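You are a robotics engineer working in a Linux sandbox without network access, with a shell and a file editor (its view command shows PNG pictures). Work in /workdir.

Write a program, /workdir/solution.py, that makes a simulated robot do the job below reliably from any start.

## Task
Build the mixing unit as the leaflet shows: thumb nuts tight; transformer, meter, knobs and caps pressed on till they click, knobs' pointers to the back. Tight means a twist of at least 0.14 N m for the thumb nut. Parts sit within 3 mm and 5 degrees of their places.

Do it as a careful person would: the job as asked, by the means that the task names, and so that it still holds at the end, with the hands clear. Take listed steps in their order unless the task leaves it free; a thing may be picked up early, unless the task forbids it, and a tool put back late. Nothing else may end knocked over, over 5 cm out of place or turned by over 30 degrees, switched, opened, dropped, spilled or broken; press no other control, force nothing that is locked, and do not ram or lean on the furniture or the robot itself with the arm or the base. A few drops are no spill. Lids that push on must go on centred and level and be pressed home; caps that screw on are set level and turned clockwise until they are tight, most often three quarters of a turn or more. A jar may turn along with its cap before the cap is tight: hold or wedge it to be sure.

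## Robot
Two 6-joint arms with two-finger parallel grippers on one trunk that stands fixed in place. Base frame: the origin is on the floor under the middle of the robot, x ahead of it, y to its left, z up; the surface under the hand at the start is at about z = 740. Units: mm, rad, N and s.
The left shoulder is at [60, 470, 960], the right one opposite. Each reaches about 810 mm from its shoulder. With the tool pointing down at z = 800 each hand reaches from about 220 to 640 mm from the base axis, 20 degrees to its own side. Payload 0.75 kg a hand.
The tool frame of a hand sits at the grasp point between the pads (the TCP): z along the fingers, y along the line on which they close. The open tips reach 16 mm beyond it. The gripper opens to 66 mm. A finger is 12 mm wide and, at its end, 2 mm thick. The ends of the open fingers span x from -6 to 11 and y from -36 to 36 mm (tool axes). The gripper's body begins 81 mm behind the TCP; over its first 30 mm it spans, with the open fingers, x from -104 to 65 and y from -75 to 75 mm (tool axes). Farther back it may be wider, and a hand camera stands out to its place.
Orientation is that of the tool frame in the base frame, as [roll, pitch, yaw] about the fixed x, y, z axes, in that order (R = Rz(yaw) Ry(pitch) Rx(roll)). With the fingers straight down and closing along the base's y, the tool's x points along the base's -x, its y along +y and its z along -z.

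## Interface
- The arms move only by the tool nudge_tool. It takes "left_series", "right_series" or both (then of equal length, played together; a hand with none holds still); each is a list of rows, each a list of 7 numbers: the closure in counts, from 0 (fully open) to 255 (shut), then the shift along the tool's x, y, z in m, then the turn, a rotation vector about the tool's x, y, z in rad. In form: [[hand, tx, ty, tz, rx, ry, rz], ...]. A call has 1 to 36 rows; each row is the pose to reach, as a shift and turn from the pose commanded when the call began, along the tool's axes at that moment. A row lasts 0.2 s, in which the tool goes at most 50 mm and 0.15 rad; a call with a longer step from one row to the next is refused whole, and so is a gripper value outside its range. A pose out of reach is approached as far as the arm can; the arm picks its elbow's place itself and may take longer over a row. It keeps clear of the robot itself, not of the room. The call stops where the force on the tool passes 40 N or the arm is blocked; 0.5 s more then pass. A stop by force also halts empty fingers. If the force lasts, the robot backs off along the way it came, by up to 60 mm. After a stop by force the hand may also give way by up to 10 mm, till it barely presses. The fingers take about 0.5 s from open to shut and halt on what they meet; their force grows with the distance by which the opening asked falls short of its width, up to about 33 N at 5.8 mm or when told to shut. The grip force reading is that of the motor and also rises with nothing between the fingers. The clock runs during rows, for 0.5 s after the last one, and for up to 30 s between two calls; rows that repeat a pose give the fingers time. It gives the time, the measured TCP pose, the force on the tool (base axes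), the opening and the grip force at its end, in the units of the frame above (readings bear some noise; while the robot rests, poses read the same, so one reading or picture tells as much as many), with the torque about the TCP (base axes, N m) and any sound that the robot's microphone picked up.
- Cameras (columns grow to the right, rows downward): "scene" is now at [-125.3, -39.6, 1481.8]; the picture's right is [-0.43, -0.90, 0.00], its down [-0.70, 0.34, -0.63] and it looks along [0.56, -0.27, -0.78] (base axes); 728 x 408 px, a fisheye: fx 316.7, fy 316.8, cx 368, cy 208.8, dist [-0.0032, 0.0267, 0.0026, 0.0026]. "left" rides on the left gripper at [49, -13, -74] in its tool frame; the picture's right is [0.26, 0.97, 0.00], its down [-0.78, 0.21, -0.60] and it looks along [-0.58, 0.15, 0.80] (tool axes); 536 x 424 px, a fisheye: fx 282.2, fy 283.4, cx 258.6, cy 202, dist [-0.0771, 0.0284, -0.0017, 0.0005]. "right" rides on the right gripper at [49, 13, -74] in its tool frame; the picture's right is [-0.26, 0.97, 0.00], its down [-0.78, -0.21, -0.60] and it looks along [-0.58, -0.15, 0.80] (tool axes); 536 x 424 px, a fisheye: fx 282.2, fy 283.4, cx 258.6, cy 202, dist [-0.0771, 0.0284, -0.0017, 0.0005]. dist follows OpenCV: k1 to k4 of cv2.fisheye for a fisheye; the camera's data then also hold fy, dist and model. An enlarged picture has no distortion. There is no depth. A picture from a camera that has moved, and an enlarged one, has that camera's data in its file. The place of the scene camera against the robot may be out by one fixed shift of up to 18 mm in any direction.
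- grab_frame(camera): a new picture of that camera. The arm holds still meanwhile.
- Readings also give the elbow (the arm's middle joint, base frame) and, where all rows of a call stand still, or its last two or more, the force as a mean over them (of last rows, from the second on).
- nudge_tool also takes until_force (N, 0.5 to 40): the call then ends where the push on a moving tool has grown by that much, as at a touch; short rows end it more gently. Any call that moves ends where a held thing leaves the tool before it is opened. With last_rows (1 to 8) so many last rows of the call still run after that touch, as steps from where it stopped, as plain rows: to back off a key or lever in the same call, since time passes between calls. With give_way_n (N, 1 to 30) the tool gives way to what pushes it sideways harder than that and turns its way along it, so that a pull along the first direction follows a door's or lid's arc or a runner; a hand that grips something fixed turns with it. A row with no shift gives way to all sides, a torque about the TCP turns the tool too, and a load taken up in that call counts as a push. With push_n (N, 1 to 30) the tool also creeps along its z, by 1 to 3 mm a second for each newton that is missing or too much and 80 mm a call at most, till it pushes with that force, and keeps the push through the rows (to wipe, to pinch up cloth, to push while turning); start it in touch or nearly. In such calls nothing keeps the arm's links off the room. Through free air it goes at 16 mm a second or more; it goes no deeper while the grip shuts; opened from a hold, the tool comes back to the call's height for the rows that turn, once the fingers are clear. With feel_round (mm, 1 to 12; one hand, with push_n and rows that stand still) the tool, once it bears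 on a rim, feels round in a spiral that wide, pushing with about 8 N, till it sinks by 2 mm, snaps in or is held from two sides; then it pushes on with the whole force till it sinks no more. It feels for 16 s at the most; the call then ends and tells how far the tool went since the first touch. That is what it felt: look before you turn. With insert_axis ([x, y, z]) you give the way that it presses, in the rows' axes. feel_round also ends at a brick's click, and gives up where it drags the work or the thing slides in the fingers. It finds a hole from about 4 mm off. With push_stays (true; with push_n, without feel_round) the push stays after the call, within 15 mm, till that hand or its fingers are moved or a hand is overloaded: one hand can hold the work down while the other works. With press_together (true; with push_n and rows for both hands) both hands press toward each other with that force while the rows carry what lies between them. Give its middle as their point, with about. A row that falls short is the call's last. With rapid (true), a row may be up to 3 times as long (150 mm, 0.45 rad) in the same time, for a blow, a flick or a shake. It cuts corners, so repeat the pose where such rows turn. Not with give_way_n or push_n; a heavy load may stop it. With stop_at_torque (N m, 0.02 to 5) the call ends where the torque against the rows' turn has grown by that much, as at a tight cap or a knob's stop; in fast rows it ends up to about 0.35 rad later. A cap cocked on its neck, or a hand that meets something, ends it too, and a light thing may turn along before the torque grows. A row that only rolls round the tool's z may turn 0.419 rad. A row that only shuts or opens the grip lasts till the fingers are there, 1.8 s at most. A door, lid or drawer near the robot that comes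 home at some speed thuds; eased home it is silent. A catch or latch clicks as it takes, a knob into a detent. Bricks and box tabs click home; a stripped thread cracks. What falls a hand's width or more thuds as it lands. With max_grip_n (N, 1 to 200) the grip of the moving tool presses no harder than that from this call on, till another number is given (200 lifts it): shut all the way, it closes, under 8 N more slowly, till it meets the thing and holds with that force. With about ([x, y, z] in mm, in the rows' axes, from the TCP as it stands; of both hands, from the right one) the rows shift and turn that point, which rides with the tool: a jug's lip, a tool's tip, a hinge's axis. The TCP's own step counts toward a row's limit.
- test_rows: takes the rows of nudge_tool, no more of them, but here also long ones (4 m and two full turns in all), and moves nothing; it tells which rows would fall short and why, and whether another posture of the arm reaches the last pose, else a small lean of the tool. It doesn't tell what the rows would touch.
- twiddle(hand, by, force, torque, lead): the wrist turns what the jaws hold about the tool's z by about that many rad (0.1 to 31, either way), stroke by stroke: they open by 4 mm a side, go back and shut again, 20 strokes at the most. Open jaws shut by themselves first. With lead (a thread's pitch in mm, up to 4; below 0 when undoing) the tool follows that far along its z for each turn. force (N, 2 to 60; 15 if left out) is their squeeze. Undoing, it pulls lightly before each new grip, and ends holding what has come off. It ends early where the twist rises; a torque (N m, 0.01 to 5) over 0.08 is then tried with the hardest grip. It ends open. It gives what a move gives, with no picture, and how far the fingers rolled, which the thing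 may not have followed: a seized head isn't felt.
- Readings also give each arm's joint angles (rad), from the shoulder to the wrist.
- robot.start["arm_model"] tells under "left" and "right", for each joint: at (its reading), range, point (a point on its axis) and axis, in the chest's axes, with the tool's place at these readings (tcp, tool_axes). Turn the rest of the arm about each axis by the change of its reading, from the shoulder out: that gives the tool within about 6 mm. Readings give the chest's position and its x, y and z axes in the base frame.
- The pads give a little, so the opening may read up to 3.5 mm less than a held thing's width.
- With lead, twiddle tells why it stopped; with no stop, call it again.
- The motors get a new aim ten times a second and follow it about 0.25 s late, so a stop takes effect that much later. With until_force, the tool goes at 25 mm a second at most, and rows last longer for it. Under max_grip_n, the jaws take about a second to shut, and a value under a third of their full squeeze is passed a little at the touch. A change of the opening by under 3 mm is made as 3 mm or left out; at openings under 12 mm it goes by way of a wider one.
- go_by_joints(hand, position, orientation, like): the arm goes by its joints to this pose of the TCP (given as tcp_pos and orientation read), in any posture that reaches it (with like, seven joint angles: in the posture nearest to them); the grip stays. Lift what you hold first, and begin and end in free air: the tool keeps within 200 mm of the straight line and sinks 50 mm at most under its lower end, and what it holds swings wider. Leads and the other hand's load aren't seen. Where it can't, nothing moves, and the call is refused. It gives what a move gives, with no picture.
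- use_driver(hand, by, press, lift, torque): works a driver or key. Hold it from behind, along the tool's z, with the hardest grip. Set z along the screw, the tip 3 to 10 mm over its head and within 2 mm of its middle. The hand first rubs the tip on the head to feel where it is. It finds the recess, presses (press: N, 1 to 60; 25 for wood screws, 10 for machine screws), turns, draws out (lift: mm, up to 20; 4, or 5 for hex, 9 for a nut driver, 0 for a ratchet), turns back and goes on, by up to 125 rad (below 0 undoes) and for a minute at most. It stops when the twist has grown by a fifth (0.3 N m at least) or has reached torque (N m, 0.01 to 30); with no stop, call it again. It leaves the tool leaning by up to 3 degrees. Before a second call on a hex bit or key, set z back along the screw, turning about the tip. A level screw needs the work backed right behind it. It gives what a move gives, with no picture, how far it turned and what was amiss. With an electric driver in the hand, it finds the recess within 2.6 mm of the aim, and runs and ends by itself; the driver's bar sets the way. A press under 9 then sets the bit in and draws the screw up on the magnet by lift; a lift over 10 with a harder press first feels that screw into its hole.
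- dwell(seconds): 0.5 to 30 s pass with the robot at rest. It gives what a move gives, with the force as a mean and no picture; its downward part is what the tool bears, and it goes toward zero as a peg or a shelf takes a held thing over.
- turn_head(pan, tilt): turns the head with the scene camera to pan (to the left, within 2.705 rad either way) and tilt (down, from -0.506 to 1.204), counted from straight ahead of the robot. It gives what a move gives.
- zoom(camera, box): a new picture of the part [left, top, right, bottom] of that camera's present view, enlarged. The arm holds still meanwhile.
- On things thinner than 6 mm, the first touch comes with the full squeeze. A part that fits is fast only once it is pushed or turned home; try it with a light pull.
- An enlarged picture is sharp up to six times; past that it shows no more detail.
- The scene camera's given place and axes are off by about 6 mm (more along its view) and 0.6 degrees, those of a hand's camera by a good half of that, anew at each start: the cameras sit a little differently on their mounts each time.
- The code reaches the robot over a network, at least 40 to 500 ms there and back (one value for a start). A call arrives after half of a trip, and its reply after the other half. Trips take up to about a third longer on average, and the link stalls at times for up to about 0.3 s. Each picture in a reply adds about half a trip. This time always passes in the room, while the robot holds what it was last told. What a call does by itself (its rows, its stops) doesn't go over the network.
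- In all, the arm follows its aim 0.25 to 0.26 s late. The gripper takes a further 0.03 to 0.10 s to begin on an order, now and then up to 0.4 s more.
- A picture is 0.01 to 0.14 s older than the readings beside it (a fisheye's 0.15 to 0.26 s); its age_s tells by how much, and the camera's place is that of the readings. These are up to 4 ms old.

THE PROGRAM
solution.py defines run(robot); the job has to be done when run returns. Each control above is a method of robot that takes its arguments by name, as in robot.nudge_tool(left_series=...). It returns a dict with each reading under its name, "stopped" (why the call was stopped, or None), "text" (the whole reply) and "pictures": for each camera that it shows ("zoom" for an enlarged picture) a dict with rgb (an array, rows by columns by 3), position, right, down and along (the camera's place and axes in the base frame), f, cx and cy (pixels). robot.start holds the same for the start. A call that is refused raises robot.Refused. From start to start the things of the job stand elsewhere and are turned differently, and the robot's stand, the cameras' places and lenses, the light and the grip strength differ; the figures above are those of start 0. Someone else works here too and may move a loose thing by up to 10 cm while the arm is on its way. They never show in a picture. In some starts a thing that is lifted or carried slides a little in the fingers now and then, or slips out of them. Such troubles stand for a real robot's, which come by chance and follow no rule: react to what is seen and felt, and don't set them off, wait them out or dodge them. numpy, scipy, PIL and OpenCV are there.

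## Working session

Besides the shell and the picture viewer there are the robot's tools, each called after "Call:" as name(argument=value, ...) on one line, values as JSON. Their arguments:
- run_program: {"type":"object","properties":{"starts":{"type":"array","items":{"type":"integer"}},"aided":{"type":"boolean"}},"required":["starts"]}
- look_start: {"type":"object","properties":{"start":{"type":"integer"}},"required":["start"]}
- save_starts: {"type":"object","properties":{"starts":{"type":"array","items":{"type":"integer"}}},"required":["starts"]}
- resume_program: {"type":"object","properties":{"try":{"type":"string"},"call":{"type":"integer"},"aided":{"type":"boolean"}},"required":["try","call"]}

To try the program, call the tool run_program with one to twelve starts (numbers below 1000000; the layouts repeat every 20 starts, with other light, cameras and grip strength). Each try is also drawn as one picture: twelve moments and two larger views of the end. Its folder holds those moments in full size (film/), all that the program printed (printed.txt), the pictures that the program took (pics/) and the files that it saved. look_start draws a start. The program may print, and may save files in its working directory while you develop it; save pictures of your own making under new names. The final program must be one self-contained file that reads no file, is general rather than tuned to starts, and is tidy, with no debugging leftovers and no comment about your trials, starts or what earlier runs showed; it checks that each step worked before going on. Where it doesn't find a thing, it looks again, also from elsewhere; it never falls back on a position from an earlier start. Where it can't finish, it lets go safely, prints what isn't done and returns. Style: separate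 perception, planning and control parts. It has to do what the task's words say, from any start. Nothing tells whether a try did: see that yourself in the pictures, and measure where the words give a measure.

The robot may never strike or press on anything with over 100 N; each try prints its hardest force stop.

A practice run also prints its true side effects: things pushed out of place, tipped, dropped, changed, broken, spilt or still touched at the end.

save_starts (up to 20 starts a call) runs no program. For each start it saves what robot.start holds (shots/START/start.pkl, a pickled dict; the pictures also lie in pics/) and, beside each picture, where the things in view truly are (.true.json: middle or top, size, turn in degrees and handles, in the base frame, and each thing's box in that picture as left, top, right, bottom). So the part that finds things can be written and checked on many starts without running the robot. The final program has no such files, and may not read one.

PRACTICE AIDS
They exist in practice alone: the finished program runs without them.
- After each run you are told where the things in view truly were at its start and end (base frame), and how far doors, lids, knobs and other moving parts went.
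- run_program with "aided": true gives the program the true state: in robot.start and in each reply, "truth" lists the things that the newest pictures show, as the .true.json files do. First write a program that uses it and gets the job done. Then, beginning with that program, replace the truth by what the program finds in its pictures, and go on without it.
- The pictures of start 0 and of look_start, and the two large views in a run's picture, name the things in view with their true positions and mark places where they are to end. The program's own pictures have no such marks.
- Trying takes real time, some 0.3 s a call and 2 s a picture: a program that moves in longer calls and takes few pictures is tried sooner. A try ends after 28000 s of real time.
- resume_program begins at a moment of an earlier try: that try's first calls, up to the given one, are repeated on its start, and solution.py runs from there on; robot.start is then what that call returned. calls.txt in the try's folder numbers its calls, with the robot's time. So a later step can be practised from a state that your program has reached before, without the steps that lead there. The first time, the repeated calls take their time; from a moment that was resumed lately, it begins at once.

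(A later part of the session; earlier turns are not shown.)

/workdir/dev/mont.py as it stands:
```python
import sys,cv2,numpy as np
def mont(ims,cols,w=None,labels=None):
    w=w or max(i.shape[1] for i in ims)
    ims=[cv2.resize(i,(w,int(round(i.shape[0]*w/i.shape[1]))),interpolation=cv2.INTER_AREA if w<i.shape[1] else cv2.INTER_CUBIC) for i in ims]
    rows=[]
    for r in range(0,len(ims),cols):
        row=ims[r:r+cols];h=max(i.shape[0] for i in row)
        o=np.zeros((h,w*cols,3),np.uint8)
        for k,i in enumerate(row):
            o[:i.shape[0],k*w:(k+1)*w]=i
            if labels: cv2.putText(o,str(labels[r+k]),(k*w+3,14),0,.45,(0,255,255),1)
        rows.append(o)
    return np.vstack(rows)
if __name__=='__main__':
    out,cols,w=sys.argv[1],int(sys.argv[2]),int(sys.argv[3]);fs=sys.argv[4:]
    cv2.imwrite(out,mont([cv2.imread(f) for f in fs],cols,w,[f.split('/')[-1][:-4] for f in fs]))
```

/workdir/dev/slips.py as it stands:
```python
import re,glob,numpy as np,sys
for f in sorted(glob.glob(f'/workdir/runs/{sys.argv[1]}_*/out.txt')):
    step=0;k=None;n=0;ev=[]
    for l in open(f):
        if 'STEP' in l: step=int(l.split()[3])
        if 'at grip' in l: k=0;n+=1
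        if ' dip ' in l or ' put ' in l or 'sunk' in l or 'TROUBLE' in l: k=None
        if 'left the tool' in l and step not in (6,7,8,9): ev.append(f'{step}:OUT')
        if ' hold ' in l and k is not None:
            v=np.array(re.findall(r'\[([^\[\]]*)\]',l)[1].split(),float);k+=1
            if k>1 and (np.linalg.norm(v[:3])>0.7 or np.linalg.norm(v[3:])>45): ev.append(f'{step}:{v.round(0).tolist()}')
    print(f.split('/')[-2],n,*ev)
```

Call:
run_program(starts=[262,265,271,275,291,263,264,267,268,269,274], aided=true)

```text
start 262: the program ran to its end; ended at 2503 s after 1508 calls; force stops 0; side effects: none; picture: runs/048_start262/film.png
truly, at the start (base frame, mm): circuit board middle [584.0, 57.0, 771.0], turned -90.0 degrees; mixing unit panel middle [579.0, -548.0, 766.0], turned -90.0 degrees; copper transformer middle [362.0, 188.0, 760.0], turned 95.0 degrees; level meter middle [452.0, 191.0, 760.0], turned 114.0 degrees; gain knob middle [441.0, -554.0, 756.0], turned 96.0 degrees; fader cap middle [321.0, -633.0, 747.0], turned -160.0 degrees; thumb nut middle [373.0, 36.0, 754.0], turned 95.0 degrees; gain knob middle [344.0, -518.0, 756.0], turned -84.0 degrees; fader cap middle [410.0, -662.0, 755.0], turned 123.0 degrees; thumb nut middle [348.0, 114.0, 754.0], turned 90.0 degrees; gain knob middle [460.0, -674.0, 756.0], turned 43.0 degrees; fader cap middle [406.0, -489.0, 755.0], turned -76.0 degrees; thumb nut middle [426.0, 79.0, 754.0], turned -131.0 degrees; gain knob middle [399.0, -602.0, 756.0], turned -163.0 degrees; fader cap middle [450.0, -440.0, 755.0], turned -94.0 degrees; thumb nut middle [360.0, -16.0, 754.0], turned -178.0 degrees
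truly, at the end (base frame, mm): circuit board middle [499.0, -253.0, 783.0], turned -88.0 degrees; mixing unit panel middle [501.0, -253.0, 809.0], turned -88.0 degrees; level meter middle [530.0, -326.0, 779.0], turned -87.0 degrees; gain knob middle [519.0, -172.0, 804.0], turned -87.0 degrees; fader cap middle [451.0, -175.0, 803.0], turned -88.0 degrees; thumb nut middle [427.0, -372.0, 801.0], turned 47.0 degrees; gain knob middle [520.0, -208.0, 804.0], turned -88.0 degrees; fader cap middle [468.0, -210.0, 803.0], turned 92.0 degrees; thumb nut middle [581.0, -367.0, 801.0], turned 23.0 degrees; gain knob middle [521.0, -244.0, 804.0], turned -88.0 degrees; fader cap middle [447.0, -247.0, 803.0], turned -87.0 degrees; thumb nut middle [419.0, -138.0, 801.0], turned -153.0 degrees; gain knob middle [522.0, -280.0, 804.0], turned -88.0 degrees; fader cap middle [464.0, -282.0, 803.0], turned -88.0 degrees; thumb nut middle [573.0, -133.0, 801.0], turned 152.0 degrees; master knob middle [462.0, -328.0, 804.0], turned -88.0 degrees

start 265: the program ran to its end; ended at 599 s after 305 calls; force stops 1, the hardest at 42 N; side effects: none; picture: runs/048_start265/film.png
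truly, at the start (base frame, mm): circuit board middle [584.0, 107.0, 771.0], turned -90.0 degrees; mixing unit panel middle [579.0, -498.0, 766.0], turned -90.0 degrees; copper transformer middle [385.0, 194.0, 760.0], turned 180.0 degrees; level meter middle [435.0, 218.0, 760.0], turned -9.0 degrees; gain knob middle [446.0, -540.0, 756.0], turned 177.0 degrees; fader cap middle [457.0, -504.0, 755.0], turned -122.0 degrees; thumb nut middle [391.0, 238.0, 754.0], turned 170.0 degrees; gain knob middle [453.0, -400.0, 756.0], turned 80.0 degrees; fader cap middle [401.0, -652.0, 747.0], turned 51.0 degrees; thumb nut middle [380.0, 29.0, 754.0], turned -28.0 degrees; gain knob middle [352.0, -625.0, 756.0], turned -73.0 degrees; fader cap middle [398.0, -438.0, 755.0], turned -86.0 degrees; thumb nut middle [351.0, 233.0, 754.0], turned -6.0 degrees; gain knob middle [343.0, -565.0, 756.0], turned -171.0 degrees; fader cap middle [377.0, -490.0, 755.0], turned -14.0 degrees; thumb nut middle [350.0, 75.0, 754.0], turned -57.0 degrees
truly, at the end (base frame, mm): circuit board middle [591.0, 43.0, 771.0], turned -101.0 degrees; mixing unit panel middle [579.0, -498.0, 766.0], turned -90.0 degrees; copper transformer middle [385.0, 194.0, 760.0], turned 180.0 degrees; level meter middle [435.0, 218.0, 760.0], turned -9.0 degrees; thumb nut middle [391.0, 238.0, 754.0], turned 170.0 degrees; fader cap middle [401.0, -652.0, 747.0], turned 51.0 degrees; thumb nut middle [380.0, 29.0, 754.0], turned -28.0 degrees; gain knob middle [352.0, -625.0, 756.0], turned -73.0 degrees; fader cap middle [398.0, -438.0, 755.0], turned -86.0 degrees; thumb nut middle [351.0, 233.0, 754.0], turned -6.0 degrees; gain knob middle [343.0, -565.0, 756.0], turned -171.0 degrees; fader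 cap middle [377.0, -490.0, 755.0], turned -14.0 degrees; thumb nut middle [350.0, 75.0, 754.0], turned -57.0 degrees; master knob middle [485.0, -30.0, 756.0], turned 166.0 degrees
truly, parts that move: teal mailer left front ear turns from 90 (shut) to 0 (open) degrees: -0 at the start, -0 to -0 on the way, -0 at the end; teal mailer front wall turns from 90 (shut) to 0 (open) degrees: 0 at the start, 0 to 0 on the way, 0 at the end
Trouble: the hand was stopped on its way.
Trouble: the board has slipped out of the fingers.
Trouble: the board is not where it was.
Trouble: the board is out of reach.
Trouble: the board is out of reach.
Trouble: the board is out of reach.
Not done: board and the 17 steps after it.

start 271: the program ran to its end; ended at 2754 s after 1686 calls; force stops 0; side effects: none; picture: runs/048_start271/film.png
truly, at the start (base frame, mm): circuit board middle [484.0, 107.0, 771.0], turned -90.0 degrees; mixing unit panel middle [479.0, -498.0, 766.0], turned -90.0 degrees; copper transformer middle [371.0, 195.0, 760.0], turned 11.0 degrees; level meter middle [372.0, 119.0, 760.0], turned -35.0 degrees; gain knob middle [265.0, -655.0, 750.0], turned -174.0 degrees; fader cap middle [306.0, -643.0, 754.0], turned 40.0 degrees; thumb nut middle [414.0, 251.0, 749.0], turned 55.0 degrees; gain knob middle [346.0, -572.0, 756.0], turned 150.0 degrees; fader cap middle [312.0, -506.0, 755.0], turned -111.0 degrees; thumb nut middle [323.0, 103.0, 754.0], turned -12.0 degrees; gain knob middle [269.0, -558.0, 756.0], turned 170.0 degrees; fader cap middle [264.0, -596.0, 755.0], turned -107.0 degrees; thumb nut middle [293.0, 176.0, 754.0], turned -54.0 degrees; gain knob middle [264.0, -511.0, 756.0], turned -114.0 degrees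; fader cap middle [349.0, -469.0, 755.0], turned -107.0 degrees; thumb nut middle [300.0, 259.0, 750.0], turned 8.0 degrees
truly, at the end (base frame, mm): circuit board middle [405.0, -197.0, 783.0], turned -88.0 degrees; mixing unit panel middle [406.0, -197.0, 809.0], turned -88.0 degrees; level meter middle [436.0, -270.0, 779.0], turned -87.0 degrees; gain knob middle [423.0, -116.0, 804.0], turned -88.0 degrees; fader cap middle [355.0, -119.0, 803.0], turned -87.0 degrees; thumb nut middle [323.0, -83.0, 801.0], turned 22.0 degrees; gain knob middle [425.0, -152.0, 804.0], turned -88.0 degrees; fader cap middle [373.0, -155.0, 803.0], turned -87.0 degrees; thumb nut middle [477.0, -77.0, 801.0], turned -31.0 degrees; gain knob middle [426.0, -188.0, 804.0], turned -88.0 degrees; fader cap middle [352.0, -191.0, 803.0], turned -87.0 degrees; thumb nut middle [333.0, -317.0, 801.0], turned -154.0 degrees; fader cap middle [370.0, -227.0, 803.0], turned -86.0 degrees; thumb nut middle [487.0, -310.0, 801.0], turned 88.0 degrees; master knob middle [368.0, -273.0, 804.0], turned -88.0 degrees
Trouble: the board has slipped out of the fingers.
Trouble: the board is not where it was.
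Trouble: the transformer is not where it was.

start 275: the program ran to its end; ended at 2533 s after 1627 calls; force stops 0; side effects: none; picture: runs/048_start275/film.png
truly, at the start (base frame, mm): circuit board middle [534.0, 157.0, 771.0], turned -90.0 degrees; mixing unit panel middle [529.0, -448.0, 766.0], turned -90.0 degrees; copper transformer middle [408.0, 110.0, 760.0], turned -108.0 degrees; level meter middle [341.0, 338.0, 752.0], turned 75.0 degrees; gain knob middle [397.0, -519.0, 756.0], turned -39.0 degrees; fader cap middle [354.0, -556.0, 755.0], turned -56.0 degrees; thumb nut middle [306.0, 110.0, 754.0], turned 148.0 degrees; gain knob middle [362.0, -333.0, 756.0], turned 29.0 degrees; fader cap middle [369.0, -383.0, 755.0], turned 38.0 degrees; thumb nut middle [383.0, 172.0, 754.0], turned -14.0 degrees; gain knob middle [307.0, -584.0, 756.0], turned -21.0 degrees; fader cap middle [358.0, -513.0, 755.0], turned -81.0 degrees; thumb nut middle [359.0, 280.0, 754.0], turned 99.0 degrees; gain knob middle [414.0, -388.0, 756.0], turned 163.0 degrees; fader cap middle [301.0, -367.0, 755.0], turned 147.0 degrees; thumb nut middle [440.0, 303.0, 750.0], turned -3.0 degrees
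truly, at the end (base frame, mm): circuit board middle [466.0, -146.0, 783.0], turned -87.0 degrees; mixing unit panel middle [467.0, -145.0, 809.0], turned -87.0 degrees; level meter middle [498.0, -219.0, 779.0], turned -85.0 degrees; gain knob middle [484.0, -65.0, 804.0], turned -87.0 degrees; fader cap middle [416.0, -69.0, 803.0], turned -88.0 degrees; thumb nut middle [537.0, -25.0, 801.0], turned 133.0 degrees; gain knob middle [486.0, -101.0, 804.0], turned -88.0 degrees; fader cap middle [434.0, -104.0, 803.0], turned 93.0 degrees; gain knob middle [488.0, -137.0, 804.0], turned -87.0 degrees; fader cap middle [414.0, -141.0, 803.0], turned -86.0 degrees; thumb nut middle [550.0, -258.0, 801.0], turned 15.0 degrees; gain knob middle [490.0, -173.0, 804.0], turned -87.0 degrees; fader cap middle [432.0, -176.0, 803.0], turned 94.0 degrees; thumb nut middle [384.0, -33.0, 801.0], turned 130.0 degrees; master knob middle [430.0, -222.0, 804.0], turned -86.0 degrees
truly, parts that move: teal mailer left front ear turns from 90 (shut) to 0 (open) degrees: -0 at the start, -0 to -0 on the way, -0 at the end; teal mailer front wall turns from 90 (shut) to 0 (open) degrees: 0 at the start, 0 to 0 on the way, 0 at the end

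start 291: the program ran to its end; ended at 847 s after 362 calls; force stops 0; side effects: none; picture: runs/048_start291/film.png
truly, at the start (base frame, mm): circuit board middle [484.0, 107.0, 771.0], turned -90.0 degrees; mixing unit panel middle [479.0, -498.0, 766.0], turned -90.0 degrees; copper transformer middle [371.0, 195.0, 760.0], turned 11.0 degrees; level meter middle [372.0, 119.0, 760.0], turned -35.0 degrees; gain knob middle [266.0, -655.0, 750.0], turned -174.0 degrees; fader cap middle [306.0, -643.0, 754.0], turned 40.0 degrees; thumb nut middle [414.0, 251.0, 749.0], turned 55.0 degrees; gain knob middle [346.0, -572.0, 756.0], turned 150.0 degrees; fader cap middle [312.0, -506.0, 755.0], turned -111.0 degrees; thumb nut middle [323.0, 103.0, 754.0], turned -12.0 degrees; gain knob middle [269.0, -558.0, 756.0], turned 170.0 degrees; fader cap middle [264.0, -596.0, 755.0], turned -107.0 degrees; thumb nut middle [293.0, 176.0, 754.0], turned -54.0 degrees; gain knob middle [264.0, -511.0, 756.0], turned -114.0 degrees; fader cap middle [349.0, -469.0, 755.0], turned -107.0 degrees; thumb nut middle [300.0, 259.0, 750.0], turned 8.0 degrees
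truly, at the end (base frame, mm): circuit board middle [397.0, -198.0, 783.0], turned -91.0 degrees; mixing unit panel middle [531.0, -201.0, 796.0], turned -91.0 degrees; copper transformer middle [456.0, -174.0, 774.0], turned -54.0 degrees; level meter middle [424.0, -273.0, 779.0], turned -91.0 degrees; gain knob middle [266.0, -655.0, 750.0], turned -174.0 degrees; fader cap middle [306.0, -645.0, 753.0], turned 45.0 degrees; thumb nut middle [414.0, 252.0, 749.0], turned 55.0 degrees; gain knob middle [346.0, -572.0, 756.0], turned 150.0 degrees; thumb nut middle [323.0, 103.0, 754.0], turned -12.0 degrees; gain knob middle [269.0, -558.0, 756.0], turned 170.0 degrees; fader cap middle [264.0, -596.0, 755.0], turned -107.0 degrees; thumb nut middle [293.0, 176.0, 754.0], turned -54.0 degrees; fader cap middle [349.0, -469.0, 755.0], turned -107.0 degrees; thumb nut middle [300.0, 259.0, 750.0], turned 8.0 degrees; master knob middle [359.0, -19.0, 756.0], turned 125.0 degrees
Trouble: the panel is not in the hand as it should be.
Trouble: the hand was stopped on its way.
Trouble: the panel is out of reach.
Trouble: the panel is out of reach.
Trouble: the panel is out of reach.
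Trouble: the panel is out of reach.
Not done: panel and the 14 steps after it.

start 263: the program ran to its end; ended at 2427 s after 1499 calls; force stops 0; side effects: none; picture: runs/048_start263/film.png
truly, at the start (base frame, mm): circuit board middle [534.0, 107.0, 771.0], turned -90.0 degrees; mixing unit panel middle [529.0, -498.0, 766.0], turned -90.0 degrees; copper transformer middle [350.0, 260.0, 751.0], turned -1.0 degrees; level meter middle [386.0, 104.0, 760.0], turned -3.0 degrees; gain knob middle [358.0, -445.0, 756.0], turned -38.0 degrees; fader cap middle [298.0, -498.0, 755.0], turned 117.0 degrees; thumb nut middle [426.0, 149.0, 754.0], turned 133.0 degrees; gain knob middle [414.0, -394.0, 756.0], turned -178.0 degrees; fader cap middle [305.0, -612.0, 755.0], turned -131.0 degrees; thumb nut middle [382.0, 195.0, 754.0], turned 58.0 degrees; gain knob middle [390.0, -633.0, 756.0], turned -141.0 degrees; fader cap middle [315.0, -552.0, 755.0], turned 113.0 degrees; thumb nut middle [385.0, 57.0, 754.0], turned 28.0 degrees; gain knob middle [347.0, -506.0, 756.0], turned -57.0 degrees; fader cap middle [331.0, -398.0, 755.0], turned -101.0 degrees; thumb nut middle [315.0, 155.0, 754.0], turned 148.0 degrees
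truly, at the end (base frame, mm): circuit board middle [462.0, -189.0, 783.0], turned -88.0 degrees; mixing unit panel middle [463.0, -189.0, 809.0], turned -88.0 degrees; level meter middle [493.0, -262.0, 779.0], turned -88.0 degrees; gain knob middle [481.0, -108.0, 804.0], turned -88.0 degrees; fader cap middle [413.0, -111.0, 803.0], turned 93.0 degrees; thumb nut middle [544.0, -303.0, 801.0], turned 64.0 degrees; gain knob middle [482.0, -144.0, 804.0], turned -89.0 degrees; fader cap middle [431.0, -146.0, 803.0], turned -86.0 degrees; thumb nut middle [381.0, -75.0, 801.0], turned 29.0 degrees; gain knob middle [484.0, -180.0, 804.0], turned -89.0 degrees; fader cap middle [410.0, -183.0, 803.0], turned 93.0 degrees; thumb nut middle [535.0, -69.0, 801.0], turned -106.0 degrees; fader cap middle [427.0, -219.0, 803.0], turned -87.0 degrees; thumb nut middle [390.0, -308.0, 801.0], turned 120.0 degrees; master knob middle [425.0, -265.0, 804.0], turned -88.0 degrees
truly, parts that move: teal mailer front wall turns from 90 (shut) to 0 (open) degrees: 0 at the start, 0 to 0 on the way, 0 at the end; teal mailer left front ear turns from 90 (shut) to 0 (open) degrees: -0 at the start, -0 to -0 on the way, -0 at the end

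start 264: the program ran to its end; ended at 2432 s after 1544 calls; force stops 0; side effects: none; picture: runs/048_start264/film.png
truly, at the start (base frame, mm): circuit board middle [534.0, 57.0, 771.0], turned -90.0 degrees; mixing unit panel middle [529.0, -548.0, 766.0], turned -90.0 degrees; copper transformer middle [270.0, 151.0, 751.0], turned -92.0 degrees; level meter middle [366.0, 105.0, 760.0], turned 146.0 degrees; gain knob middle [389.0, -488.0, 756.0], turned 165.0 degrees; fader cap middle [330.0, -649.0, 755.0], turned -131.0 degrees; thumb nut middle [330.0, 59.0, 754.0], turned -138.0 degrees; gain knob middle [297.0, -440.0, 756.0], turned -124.0 degrees; fader cap middle [408.0, -582.0, 755.0], turned -73.0 degrees; thumb nut middle [454.0, 186.0, 754.0], turned 95.0 degrees; gain knob middle [389.0, -676.0, 756.0], turned 4.0 degrees; fader cap middle [337.0, -517.0, 755.0], turned 12.0 degrees; thumb nut middle [335.0, 181.0, 754.0], turned 110.0 degrees; gain knob middle [404.0, -638.0, 756.0], turned -17.0 degrees; fader cap middle [297.0, -493.0, 755.0], turned -61.0 degrees; thumb nut middle [300.0, -30.0, 754.0], turned 0.0 degrees
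truly, at the end (base frame, mm): circuit board middle [442.0, -257.0, 783.0], turned -87.0 degrees; mixing unit panel middle [443.0, -257.0, 809.0], turned -87.0 degrees; level meter middle [474.0, -329.0, 779.0], turned -87.0 degrees; gain knob middle [460.0, -176.0, 804.0], turned -88.0 degrees; fader cap middle [392.0, -180.0, 803.0], turned -86.0 degrees; thumb nut middle [372.0, -377.0, 801.0], turned 160.0 degrees; gain knob middle [462.0, -212.0, 804.0], turned -87.0 degrees; fader cap middle [410.0, -215.0, 803.0], turned -87.0 degrees; thumb nut middle [360.0, -144.0, 801.0], turned -125.0 degrees; gain knob middle [464.0, -248.0, 804.0], turned -86.0 degrees; fader cap middle [390.0, -252.0, 803.0], turned 94.0 degrees; thumb nut middle [526.0, -369.0, 801.0], turned 37.0 degrees; gain knob middle [466.0, -284.0, 804.0], turned -87.0 degrees; fader cap middle [408.0, -287.0, 803.0], turned -86.0 degrees; thumb nut middle [513.0, -135.0, 801.0], turned -25.0 degrees; master knob middle [406.0, -333.0, 804.0], turned -87.0 degrees

start 267: the program ran to its end; ended at 2146 s after 1362 calls; force stops 0; side effects: none; picture: runs/048_start267/film.png
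truly, at the start (base frame, mm): circuit board middle [534.0, 7.0, 771.0], turned -90.0 degrees; mixing unit panel middle [529.0, -598.0, 766.0], turned -90.0 degrees; copper transformer middle [416.0, -15.0, 760.0], turned -111.0 degrees; level meter middle [339.0, 137.0, 760.0], turned -114.0 degrees; gain knob middle [402.0, -620.0, 756.0], turned -38.0 degrees; fader cap middle [295.0, -633.0, 755.0], turned -167.0 degrees; thumb nut middle [292.0, 27.0, 754.0], turned -85.0 degrees; gain knob middle [393.0, -503.0, 756.0], turned -110.0 degrees; fader cap middle [403.0, -703.0, 755.0], turned -29.0 degrees; thumb nut middle [400.0, 156.0, 746.0], turned -11.0 degrees; gain knob middle [336.0, -642.0, 756.0], turned 145.0 degrees; fader cap middle [301.0, -564.0, 755.0], turned 141.0 degrees; thumb nut middle [406.0, 92.0, 754.0], turned 11.0 degrees; gain knob middle [304.0, -733.0, 756.0], turned 141.0 degrees; fader cap middle [335.0, -512.0, 755.0], turned -120.0 degrees; thumb nut middle [341.0, -411.0, 754.0], turned 171.0 degrees
truly, at the end (base frame, mm): circuit board middle [452.0, -302.0, 783.0], turned -89.0 degrees; mixing unit panel middle [453.0, -301.0, 809.0], turned -89.0 degrees; level meter middle [481.0, -375.0, 779.0], turned -89.0 degrees; fader cap middle [405.0, -223.0, 803.0], turned -89.0 degrees; thumb nut middle [377.0, -420.0, 801.0], turned -159.0 degrees; gain knob middle [473.0, -258.0, 804.0], turned -89.0 degrees; fader cap middle [421.0, -258.0, 803.0], turned 91.0 degrees; thumb nut middle [373.0, -186.0, 801.0], turned -6.0 degrees; fader cap middle [400.0, -295.0, 803.0], turned 91.0 degrees; thumb nut middle [531.0, -417.0, 801.0], turned -59.0 degrees; gain knob middle [474.0, -330.0, 804.0], turned -89.0 degrees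; fader cap middle [416.0, -330.0, 803.0], turned -89.0 degrees; thumb nut middle [527.0, -183.0, 801.0], turned 176.0 degrees; master knob middle [413.0, -376.0, 804.0], turned -89.0 degrees
truly, parts that move: teal mailer front wall turns from 90 (shut) to 0 (open) degrees: 0 at the start, 0 to 0 on the way, 0 at the end

start 268: the program ran to its end; ended at 2782 s after 1416 calls; force stops 0; side effects: none; picture: runs/048_start268/film.png
truly, at the start (base frame, mm): circuit board middle [534.0, 57.0, 771.0], turned -90.0 degrees; mixing unit panel middle [529.0, -548.0, 766.0], turned -90.0 degrees; copper transformer middle [396.0, 183.0, 760.0], turned 14.0 degrees; level meter middle [377.0, 93.0, 760.0], turned -95.0 degrees; gain knob middle [292.0, -629.0, 756.0], turned -86.0 degrees; fader cap middle [380.0, -666.0, 755.0], turned -105.0 degrees; thumb nut middle [307.0, 78.0, 754.0], turned 41.0 degrees; gain knob middle [378.0, -604.0, 756.0], turned 100.0 degrees; fader cap middle [298.0, -564.0, 755.0], turned -30.0 degrees; thumb nut middle [457.0, 201.0, 748.0], turned -126.0 degrees; gain knob middle [338.0, -455.0, 756.0], turned -157.0 degrees; fader cap middle [358.0, -550.0, 755.0], turned -116.0 degrees; thumb nut middle [294.0, 29.0, 754.0], turned 151.0 degrees; gain knob middle [411.0, -496.0, 756.0], turned 130.0 degrees; fader cap middle [284.0, -452.0, 754.0], turned 116.0 degrees; thumb nut middle [323.0, 146.0, 754.0], turned 144.0 degrees
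truly, at the end (base frame, mm): circuit board middle [448.0, -258.0, 783.0], turned -87.0 degrees; mixing unit panel middle [450.0, -258.0, 809.0], turned -87.0 degrees; level meter middle [480.0, -331.0, 779.0], turned -87.0 degrees; gain knob middle [466.0, -177.0, 804.0], turned -87.0 degrees; fader cap middle [398.0, -181.0, 803.0], turned -86.0 degrees; fader cap middle [416.0, -216.0, 803.0], turned 94.0 degrees; thumb nut middle [366.0, -145.0, 801.0], turned -125.0 degrees; fader cap middle [396.0, -253.0, 803.0], turned -87.0 degrees; thumb nut middle [520.0, -137.0, 801.0], turned 154.0 degrees; gain knob middle [472.0, -285.0, 804.0], turned -87.0 degrees; fader cap middle [414.0, -288.0, 803.0], turned -86.0 degrees; thumb nut middle [531.0, -370.0, 801.0], turned 80.0 degrees; master knob middle [412.0, -334.0, 804.0], turned -87.0 degrees
truly, parts that move: teal mailer front wall turns from 90 (shut) to 0 (open) degrees: 0 at the start, 0 to 0 on the way, 0 at the end; teal mailer left front ear turns from 90 (shut) to 0 (open) degrees: -0 at the start, -0 to -0 on the way, -0 at the end

start 269: the program ran to its end; ended at 2770 s after 1525 calls; force stops 0; side effects: none; picture: runs/048_start269/film.png
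truly, at the start (base frame, mm): circuit board middle [534.0, 57.0, 771.0], turned -90.0 degrees; mixing unit panel middle [529.0, -548.0, 766.0], turned -90.0 degrees; copper transformer middle [432.0, 115.0, 760.0], turned 99.0 degrees; level meter middle [291.0, 208.0, 757.0], turned -108.0 degrees; gain knob middle [317.0, -672.0, 756.0], turned 110.0 degrees; fader cap middle [335.0, -568.0, 755.0], turned 175.0 degrees; thumb nut middle [321.0, 8.0, 754.0], turned -99.0 degrees; gain knob middle [389.0, -433.0, 756.0], turned -98.0 degrees; fader cap middle [352.0, -483.0, 755.0], turned 158.0 degrees; thumb nut middle [396.0, 205.0, 746.0], turned -64.0 degrees; gain knob middle [403.0, -637.0, 756.0], turned -122.0 degrees; fader cap middle [280.0, -528.0, 747.0], turned -3.0 degrees; thumb nut middle [528.0, 225.0, 746.0], turned -95.0 degrees; gain knob middle [399.0, -591.0, 756.0], turned -42.0 degrees; fader cap middle [347.0, -443.0, 755.0], turned -105.0 degrees; thumb nut middle [415.0, 10.0, 754.0], turned 66.0 degrees
truly, at the end (base frame, mm): circuit board middle [456.0, -247.0, 783.0], turned -87.0 degrees; mixing unit panel middle [457.0, -247.0, 809.0], turned -87.0 degrees; level meter middle [488.0, -320.0, 779.0], turned -87.0 degrees; gain knob middle [474.0, -166.0, 804.0], turned -86.0 degrees; fader cap middle [406.0, -170.0, 803.0], turned -86.0 degrees; thumb nut middle [527.0, -126.0, 801.0], turned 102.0 degrees; gain knob middle [476.0, -202.0, 804.0], turned -87.0 degrees; fader cap middle [424.0, -205.0, 803.0], turned 93.0 degrees; thumb nut middle [539.0, -359.0, 801.0], turned -140.0 degrees; gain knob middle [478.0, -238.0, 804.0], turned -87.0 degrees; fader cap middle [404.0, -242.0, 803.0], turned 94.0 degrees; thumb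 nut middle [373.0, -134.0, 801.0], turned -108.0 degrees; gain knob middle [479.0, -274.0, 804.0], turned -87.0 degrees; fader cap middle [422.0, -277.0, 803.0], turned -86.0 degrees; thumb nut middle [386.0, -368.0, 801.0], turned 62.0 degrees; master knob middle [420.0, -323.0, 804.0], turned -87.0 degrees
truly, parts that move: teal mailer front wall turns from 90 (shut) to 0 (open) degrees: 0 at the start, 0 to 0 on the way, 0 at the end
Trouble: the arm was stopped on its way.

start 274: the program ran to its end; ended at 890 s after 363 calls; force stops 0; side effects: none; picture: runs/048_start274/film.png
truly, at the start (base frame, mm): circuit board middle [584.0, 7.0, 771.0], turned -90.0 degrees; mixing unit panel middle [579.0, -598.0, 766.0], turned -90.0 degrees; copper transformer middle [375.0, 67.0, 760.0], turned -24.0 degrees; level meter middle [457.0, -31.0, 760.0], turned 72.0 degrees; gain knob middle [380.0, -609.0, 756.0], turned -126.0 degrees; fader cap middle [452.0, -627.0, 755.0], turned -37.0 degrees; thumb nut middle [328.0, -29.0, 750.0], turned 85.0 degrees; gain knob middle [360.0, -573.0, 756.0], turned 180.0 degrees; fader cap middle [332.0, -512.0, 753.0], turned 106.0 degrees; thumb nut middle [356.0, 22.0, 754.0], turned -160.0 degrees; gain knob middle [421.0, -523.0, 756.0], turned 24.0 degrees; fader cap middle [432.0, -685.0, 755.0], turned 71.0 degrees; thumb nut middle [448.0, 71.0, 754.0], turned 130.0 degrees; gain knob middle [340.0, -682.0, 756.0], turned 125.0 degrees; fader cap middle [450.0, -732.0, 755.0], turned -5.0 degrees; thumb nut middle [388.0, 141.0, 754.0], turned -90.0 degrees
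truly, at the end (base frame, mm): circuit board middle [479.0, -298.0, 783.0], turned -91.0 degrees; mixing unit panel middle [582.0, -543.0, 796.0], turned -107.0 degrees; copper transformer middle [537.0, -273.0, 774.0], turned -60.0 degrees; level meter middle [505.0, -372.0, 779.0], turned -91.0 degrees; gain knob middle [380.0, -609.0, 756.0], turned -126.0 degrees; fader cap middle [451.0, -627.0, 755.0], turned -37.0 degrees; thumb nut middle [328.0, -29.0, 750.0], turned 85.0 degrees; gain knob middle [360.0, -573.0, 756.0], turned 180.0 degrees; fader cap middle [331.0, -512.0, 753.0], turned 106.0 degrees; thumb nut middle [356.0, 22.0, 754.0], turned -160.0 degrees; gain knob middle [421.0, -523.0, 756.0], turned 24.0 degrees; fader cap middle [432.0, -685.0, 755.0], turned 71.0 degrees; thumb nut middle [448.0, 71.0, 754.0], turned 130.0 degrees; gain knob middle [340.0, -682.0, 756.0], turned 125.0 degrees; fader cap middle [450.0, -732.0, 755.0], turned -5.0 degrees; thumb nut middle [388.0, 141.0, 754.0], turned -90.0 degrees
Trouble: the hand was stopped on its way.
Trouble: the panel is out of reach.
Trouble: the panel is out of reach.
Trouble: the panel is out of reach.
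Trouble: the panel is out of reach.
Trouble: the panel is out of reach.
Not done: panel and the 14 steps after it.
```

```bash
cd /workdir; python3 dev/slips.py 048 | cut -c1-130; for s in 291 274; do echo "== $s"; grep -v "settle\|withheld" runs/048_start$s/out.txt | sed -n '/STEP 5/,$p' | grep -v "parts \[\|case needs" | cut -c1-150 | head -22; done; echo == 265;  grep -v "settle\|withheld" runs/048_start265/out.txt | sed -n '/STEP 2/,$p' | grep -v "parts \[\|case needs\|shove" | cut -c1-150 | head -36
```

```text
048_start262 24 10:[0.0, -1.0, -0.0, -0.0, 1.0, -3.0]
048_start263 23
048_start264 22 9:[0.0, 1.0, 1.0, 3.0, -4.0, -1.0] 17:[-0.0, -0.0, 1.0, -20.0, 13.0, -19.0]
048_start265 3 2:OUT 2:[-1.0, 0.0, 0.0, -21.0, -43.0, -4.0]
048_start267 20 15:[0.0, 0.0, -1.0, -5.0, -24.0, -5.0] 16:[-0.0, -0.0, 1.0, -1.0, 19.0, 6.0]
048_start268 20 16:[-1.0, 0.0, 1.0, 0.0, 11.0, 5.0]
048_start269 23 3:[0.0, 0.0, 3.0, 4.0, -15.0, -35.0] 6:[1.0, -0.0, 1.0, 9.0, 1.0, -2.0] 10:[0.0, 0.0, 1.0, 10.0, 3.0, 10.0] 16:OUT
048_start271 26 2:[0.0, -0.0, 0.0, 9.0, 66.0, -2.0] 6:[1.0, -0.0, 2.0, 3.0, 5.0, -1.0] 9:[1.0, 0.0, 1.0, 3.0, -7.0, -0.0]
048_start274 6 3:[1.0, 0.0, -0.0, 2.0, -10.0, -51.0] 5:OUT
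048_start275 24
048_start291 6 3:[1.0, 0.0, -0.0, -3.0, -13.0, -87.0] 5:[2.0, 0.0, -1.0, 97.0, 194.0, -104.0] 5:OUT
== 291
[312 595s] STEP 5 panel
[312 595s] grip 0.3555545474297268 14.164053103316116
[316 598s]     sight panel [0.98] 454 [-0.14  0.13  0.25  0.29  0.89  0.7 ]
[318 599s]     at grip [-0.42  0.38 -0.45 -1.22  4.06 -3.65]
[322 605s]     hold 0.9 [ -0.59  -0.57   0.01   8.36 -15.22  22.01] 8.1
[324 607s]     hold 0.89 [-0.04  0.    0.1   1.73 -1.03  5.86] 8.1
[326 620s]     hold 0.36 [   1.56    0.26   -0.77   97.02  193.82 -104.11] 7.4
[326 620s] TROUBLE the panel is not in the hand as it should be
[328 635s]     hold 0.39 [ -1.6   -0.33   3.82   0.33 412.86 -77.08] 7.4
[330 642s]    >> nudge_tool stopped in row 6 (right hand): the held thing left the tool; the commanded pose is now the measured one
[330 642s] TROUBLE the hand was stopped on its way
[337 650s]    refound case 0.81 [ 0.04 -0.53 -0.    0.01 -0.   -3.35]
[337 724s]    refound panel 0.42 [ 11.37 285.05   0.01   0.04  -0.1  -18.55]
[338 765s]    askew panel 0.64 [ 291.21  295.67   28.4   -11.68   -2.8  1637.36]
[338 802s] TROUBLE the panel is out of reach
[343 813s]    refound case 0.81 [-0.    0.   -0.01  0.01  0.   -0.  ]
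[343 847s]    refound panel 0.46 [71.13  3.09 -0.   -0.    0.    2.52]
[344 874s]    askew panel 0.63 [ 282.32  294.24   35.78  -10.66   11.48 1624.28]
[344 898s] TROUBLE the panel is out of reach
[349 909s]    refound case 0.81 [-0.   -0.   -0.    0.01  0.    0.09]
[349 939s]    refound panel 0.46 [69.97  2.84 -0.   -0.    0.    5.52]
[350 962s]    askew panel 0.64 [ 284.4   294.37   34.24  -10.96    7.2  1624.16]
== 274
[312 676s] STEP 5 panel
[312 676s] grip 0.3469254901090837 14.164053103316116
[316 680s]     sight panel [0.97] 441 [-1.03  0.04  0.12 -0.28  0.13  0.5 ]
[318 681s]     at grip [-0.63 -0.08 -0.44  0.05  4.74  1.63]
[322 686s]     hold 0.9 [ -0.91  -0.75  -0.01  49.81 -31.43  83.95] 8.5
[324 689s]     hold 0.87 [-0.02  0.02  0.09  8.99 -3.37 16.49] 8.9
[325 691s]    >> nudge_tool stopped in row 7 (right hand): the held thing left the tool; the commanded pose is now the measured one
[325 691s] TROUBLE the hand was stopped on its way
[332 697s]    refound case 0.82 [ 0.39 -0.19 -0.01  0.04 -0.03 -1.41]
[332 761s]    refound panel 0.44 [-100.94  299.56    0.03    0.08   -0.17  -14.67]
[333 783s]    askew panel 0.66 [ 249.68  291.26  129.62 -215.44 -178.74 1552.08]
[333 822s] TROUBLE the panel is out of reach
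[338 834s]    refound case 0.82 [-0.01 -0.   -0.01  0.04 -0.03  0.1 ]
[338 867s]    refound panel 0.46 [-28.29  11.44   0.    -0.    -0.     6.68]
[339 896s]    askew panel 0.66 [ 249.37  291.28  129.83 -213.66 -178.26 1551.94]
[339 920s] TROUBLE the panel is out of reach
[344 935s]    refound case 0.81 [ 0.   -0.   -0.01  0.04 -0.03  0.01]
[344 961s]    refound panel 0.46 [-28.35  11.5    0.    -0.    -0.     7.51]
[345 986s]    askew panel 0.66 [ 248.98  291.32  130.11 -212.81 -178.12 1552.  ]
[345 1018s] TROUBLE the panel is out of reach
[350 1031s]    refound case 0.81 [ 0.    0.01 -0.01  0.04 -0.03 -0.1 ]
[350 1059s]    refound panel 0.45 [ -24.98 -115.75   -0.      0.     -0.      7.75]
== 265
[126 296s] STEP 2 board
[130 303s]     sight case [0.84] 962 [-0.13  0.84 -0.17  0.23  6.77  0.6 ]
[154 339s]     sight case [0.78] 980 [-1.83  3.29 -0.29 -0.11  6.18  1.74]
[154 339s] near left [  0.03 -60.  ] [-15.94  80.    25.27] 16.000000000399655
[160 345s]     sight board [0.78] 1031 [-0.81 -0.22 -0.09 -2.19  3.63 -0.84]
[163 346s]     at grip [-0.49 -0.16 -0.48  0.61  0.45 -2.28]
[166 350s]     hold 0.77 [-0.03 -0.13 -0.36  4.16  0.39 -3.36] 11.3
[167 351s]    >> nudge_tool stopped in row 6 (left hand): the held thing left the tool; the commanded pose is now the measured one
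[167 351s] TROUBLE the hand was stopped on its way
[176 359s]    refound case 0.79 [ 0.1  -0.82 -0.04  0.06 -0.    0.37]
[176 423s]    refound board 0.85 [  1.73 -30.8   -0.01   0.06   0.01  24.91]
[176 423s]    refound panel 0.97 [-0.39  0.01 -0.02  0.11 -0.07  0.05]
[176 440s] near left [  0.01 -30.  ] [-15.94  80.    25.27] 16.000000000399655
[180 449s]     sight board [0.77] 1031 [-0.32 -0.08 -0.06 -1.2   2.82 -1.  ]
[183 451s]     at grip [ 0.12 -0.69  1.31  2.2   4.94  1.89]
[187 456s]     hold 0.78 [-0.47 -0.16 -0.34 10.98 -0.92 -1.18] 11.3
[190 460s]     put [-2.07  1.05  0.75 -0.05  9.36  0.06]
[192 461s] grip 1.4090506373306728 28.00000000021554
[198 468s]     sight board [0.8] 994 [ 0.37  0.88 -1.06  0.99 -4.81  0.04]
[201 471s]     at grip [-0.89  0.12 -1.39  0.33 -0.26  3.35]
[204 475s]     hold 0.76 [-0.29 -0.13 -1.12  1.88  0.97  4.25] 15.6
[207 478s]     hold 0.78 [-0.04 -0.01  0.03 -0.07  0.   -0.75] 15.6
[209 483s]     hold 0.77 [-0.1  -0.02  0.05  0.54  1.28 -1.32] 15.6
[209 484s]     sight case [0.91] 230 [-1.    1.58  0.84 -1.92  4.88  3.3 ]
[211 487s]     hold 0.78 [ 0.13 -0.09 -0.26  1.62  0.42 -0.43] 15.6
[211 487s]     sight case [0.88] 403 [0.3  0.57 1.29 4.58 6.21 1.14]
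[221 496s]     hold 0.69 [ -0.71   0.13   0.21 -21.45 -42.86  -3.81] 15.6
[221 496s]    dip (0, 0) [  1.02   0.2    5.47  24.8  -33.38  -3.01] [-0.2, -0.9, 0.1]
[223 499s]     hold 0.78 [ 0.34  0.01 -0.06  4.75 -0.66  0.85] 15.6
[225 501s]     hold 0.78 [ 0.06 -0.01  0.    0.64  0.55  0.44] 15.6
[225 502s]     sight case [0.88] 414 [-0.17  0.15  1.26  4.71  7.65 -1.86]
[232 509s]     hold 0.71 [ -0.57   0.04  -0.09 -22.34 -37.88  -4.58] 15.6
[232 509s]    dip (0, 0) [  1.57   0.25   5.73  24.27 -36.89   0.26] [-1.4, -2.2, 2.6]
[234 513s]     hold 0.78 [ 0.34 -0.08  0.01 17.93 -2.32 -2.33] 15.6
[237 516s]     hold 0.8 [ 0.01  0.01  0.06  0.43 -0.23  0.52] 15.6
[237 516s]     sight case [0.85] 465 [ 0.03 -0.01  1.35  1.97  6.17 -1.95]
```

```bash
cd /workdir; grep -v "settle\|withheld" runs/048_start265/out.txt | sed -n '/^\[237/,$p' | grep -v "parts \[\|case needs\|shove" | cut -c1-170 | head -26; sed -n '/^def refind_fixture/,/^def fit_held/p' src/i_survey.py; a=runs/048_start291; b=runs/048_start274; python3 dev/mont.py /tmp/r80.png 3 480 $a/ov/0324_hold.jpg $a/ov/0326_hold.jpg $a/ov/0338_askew.jpg $b/ov/0324_hold.jpg $b/ov/0333_askew.jpg $b/film/$(ls $b/film | tail -1)
```

```text
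[237 516s]     hold 0.8 [ 0.01  0.01  0.06  0.43 -0.23  0.52] 15.6
[237 516s]     sight case [0.85] 465 [ 0.03 -0.01  1.35  1.97  6.17 -1.95]
[245 525s]     hold 0.72 [ -0.45   0.1   -0.01 -18.51 -29.71   0.17] 15.6
[245 526s]    dip (0.9, 0) [  1.86   0.18   6.07  17.28 -23.11   1.62] [-2.5, -2.6, 3.4]
[247 529s]     hold 0.79 [ 0.29 -0.12  0.09 15.98  0.78 -0.66] 15.6
[249 531s]     hold 0.77 [1.18 0.07 2.62 3.98 2.07 0.03] 16.0
[249 531s]     sight case [0.82] 500 [ 0.31  0.5   1.98 -4.68  4.22 -4.  ]
[268 569s]    >> nudge_tool stopped in row 7 (right hand): the force on the tool passed its limit at 42 N (the readings are from after the stop); the commanded pose is no
[268 569s] TROUBLE the board has slipped out of the fingers
[277 580s]    refound case 0.8 [-0.9  -2.35 -0.04  0.06 -0.01  0.69]
[277 699s]    refound board 0.48 [ 332.65 -275.26    0.03    0.     -0.   -411.23]
[278 768s]    askew board 0.44 [ 303.36  274.54   40.73   69.42   66.63 1612.84]
[278 768s]    refound panel 0.97 [ 0.28  0.27 -0.01  0.11 -0.07 -0.08]
[278 776s] grip 1.4154788743432756 28.00000000021554
[282 791s]     sight board [0.3, 0.5] 970 [   7.57   -4.8     0.03   19.5    14.28 -185.08]
[282 791s] TROUBLE the board is not where it was
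[290 799s]    refound case 0.8 [-0.    0.08 -0.04  0.06 -0.01 -0.02]
[290 833s]    refound board 0.82 [   7.99   -4.63    0.01    0.03    0.02 -220.01]
[290 833s]    refound panel 0.97 [-0.02  0.09 -0.02  0.11 -0.07 -0.04]
[290 838s] TROUBLE the board is out of reach
[295 848s]    refound case 0.8 [ 0.   -0.   -0.04  0.06 -0.    0.03]
[295 849s]    refound board 0.82 [ 0.02  0.   -0.01  0.04  0.01 -0.  ]
[295 850s]    refound panel 0.97 [-0.    0.   -0.01  0.11 -0.07 -0.01]
[295 858s] TROUBLE the board is out of reach
[300 865s]    refound case 0.8 [ 0.    0.   -0.04  0.06 -0.    0.01]
[300 866s]    refound board 0.82 [-0.   -0.   -0.01  0.03  0.01 -0.04]
def refind_fixture(fixture, wide, tiles, mat):
    """The fit of the case, the board or the panel where it was, or else wherever it is now."""
    def fit_at(T):
        return locate(fixture.shape, T, nearest_first(tiles, T[:3, 3]) or [wide], FLAT, 16)

    fits = [fit_at(fixture.T)]
    if fits[0].score < 0.75:
        fits += [fit_at(shifted(fixture.T, d)) for d in grid(*[np.arange(-100, 101, 20)] * 2, [0]) if norm(d) < 115]
        fits += filter(None, [find_fixture(fixture, wide, tiles, mat, FLAT)])
    return max(fits, key=lambda fit: fit.score)


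def find_askew(fixture, wide, picture, case):
    """The best fit of the board or the panel that lies anyhow on the case, or leans on it."""
    tilts = [np.eye(3)] + [rot(rz(towards) @ EX * tilt * DEG) for tilt in (8, 16) for towards in np.arange(8) * np.pi / 4]
    fits = []
    for plane in (case @ pose(tilt, EZ * height) for height in (60, 28) for tilt in tilts):
        starts = [T @ pose(rz(half_turn)) for T in rectangles_in(wide, plane, fixture.size, 300, keep=3, cell=4.0)
                  for half_turn in (0, np.pi)]
        fits += [locate(fixture.shape, T, [picture], ASKEW, 12) for T in starts]
        fits += [locate(fixture.shape, plane, [picture], ASKEW, 50, (0, 0.1, -0.1))]
    best = sorted(fits, key=lambda fit: -fit.score * min(fit.count, 300))[:6]
    return max((locate(fixture.shape, fit.T, [picture], ASKEW, 6, (0, 0.03, -0.03)) for fit in best), key=lambda fit: fit.score)


def fit_held(fixture, hold, picture):
```

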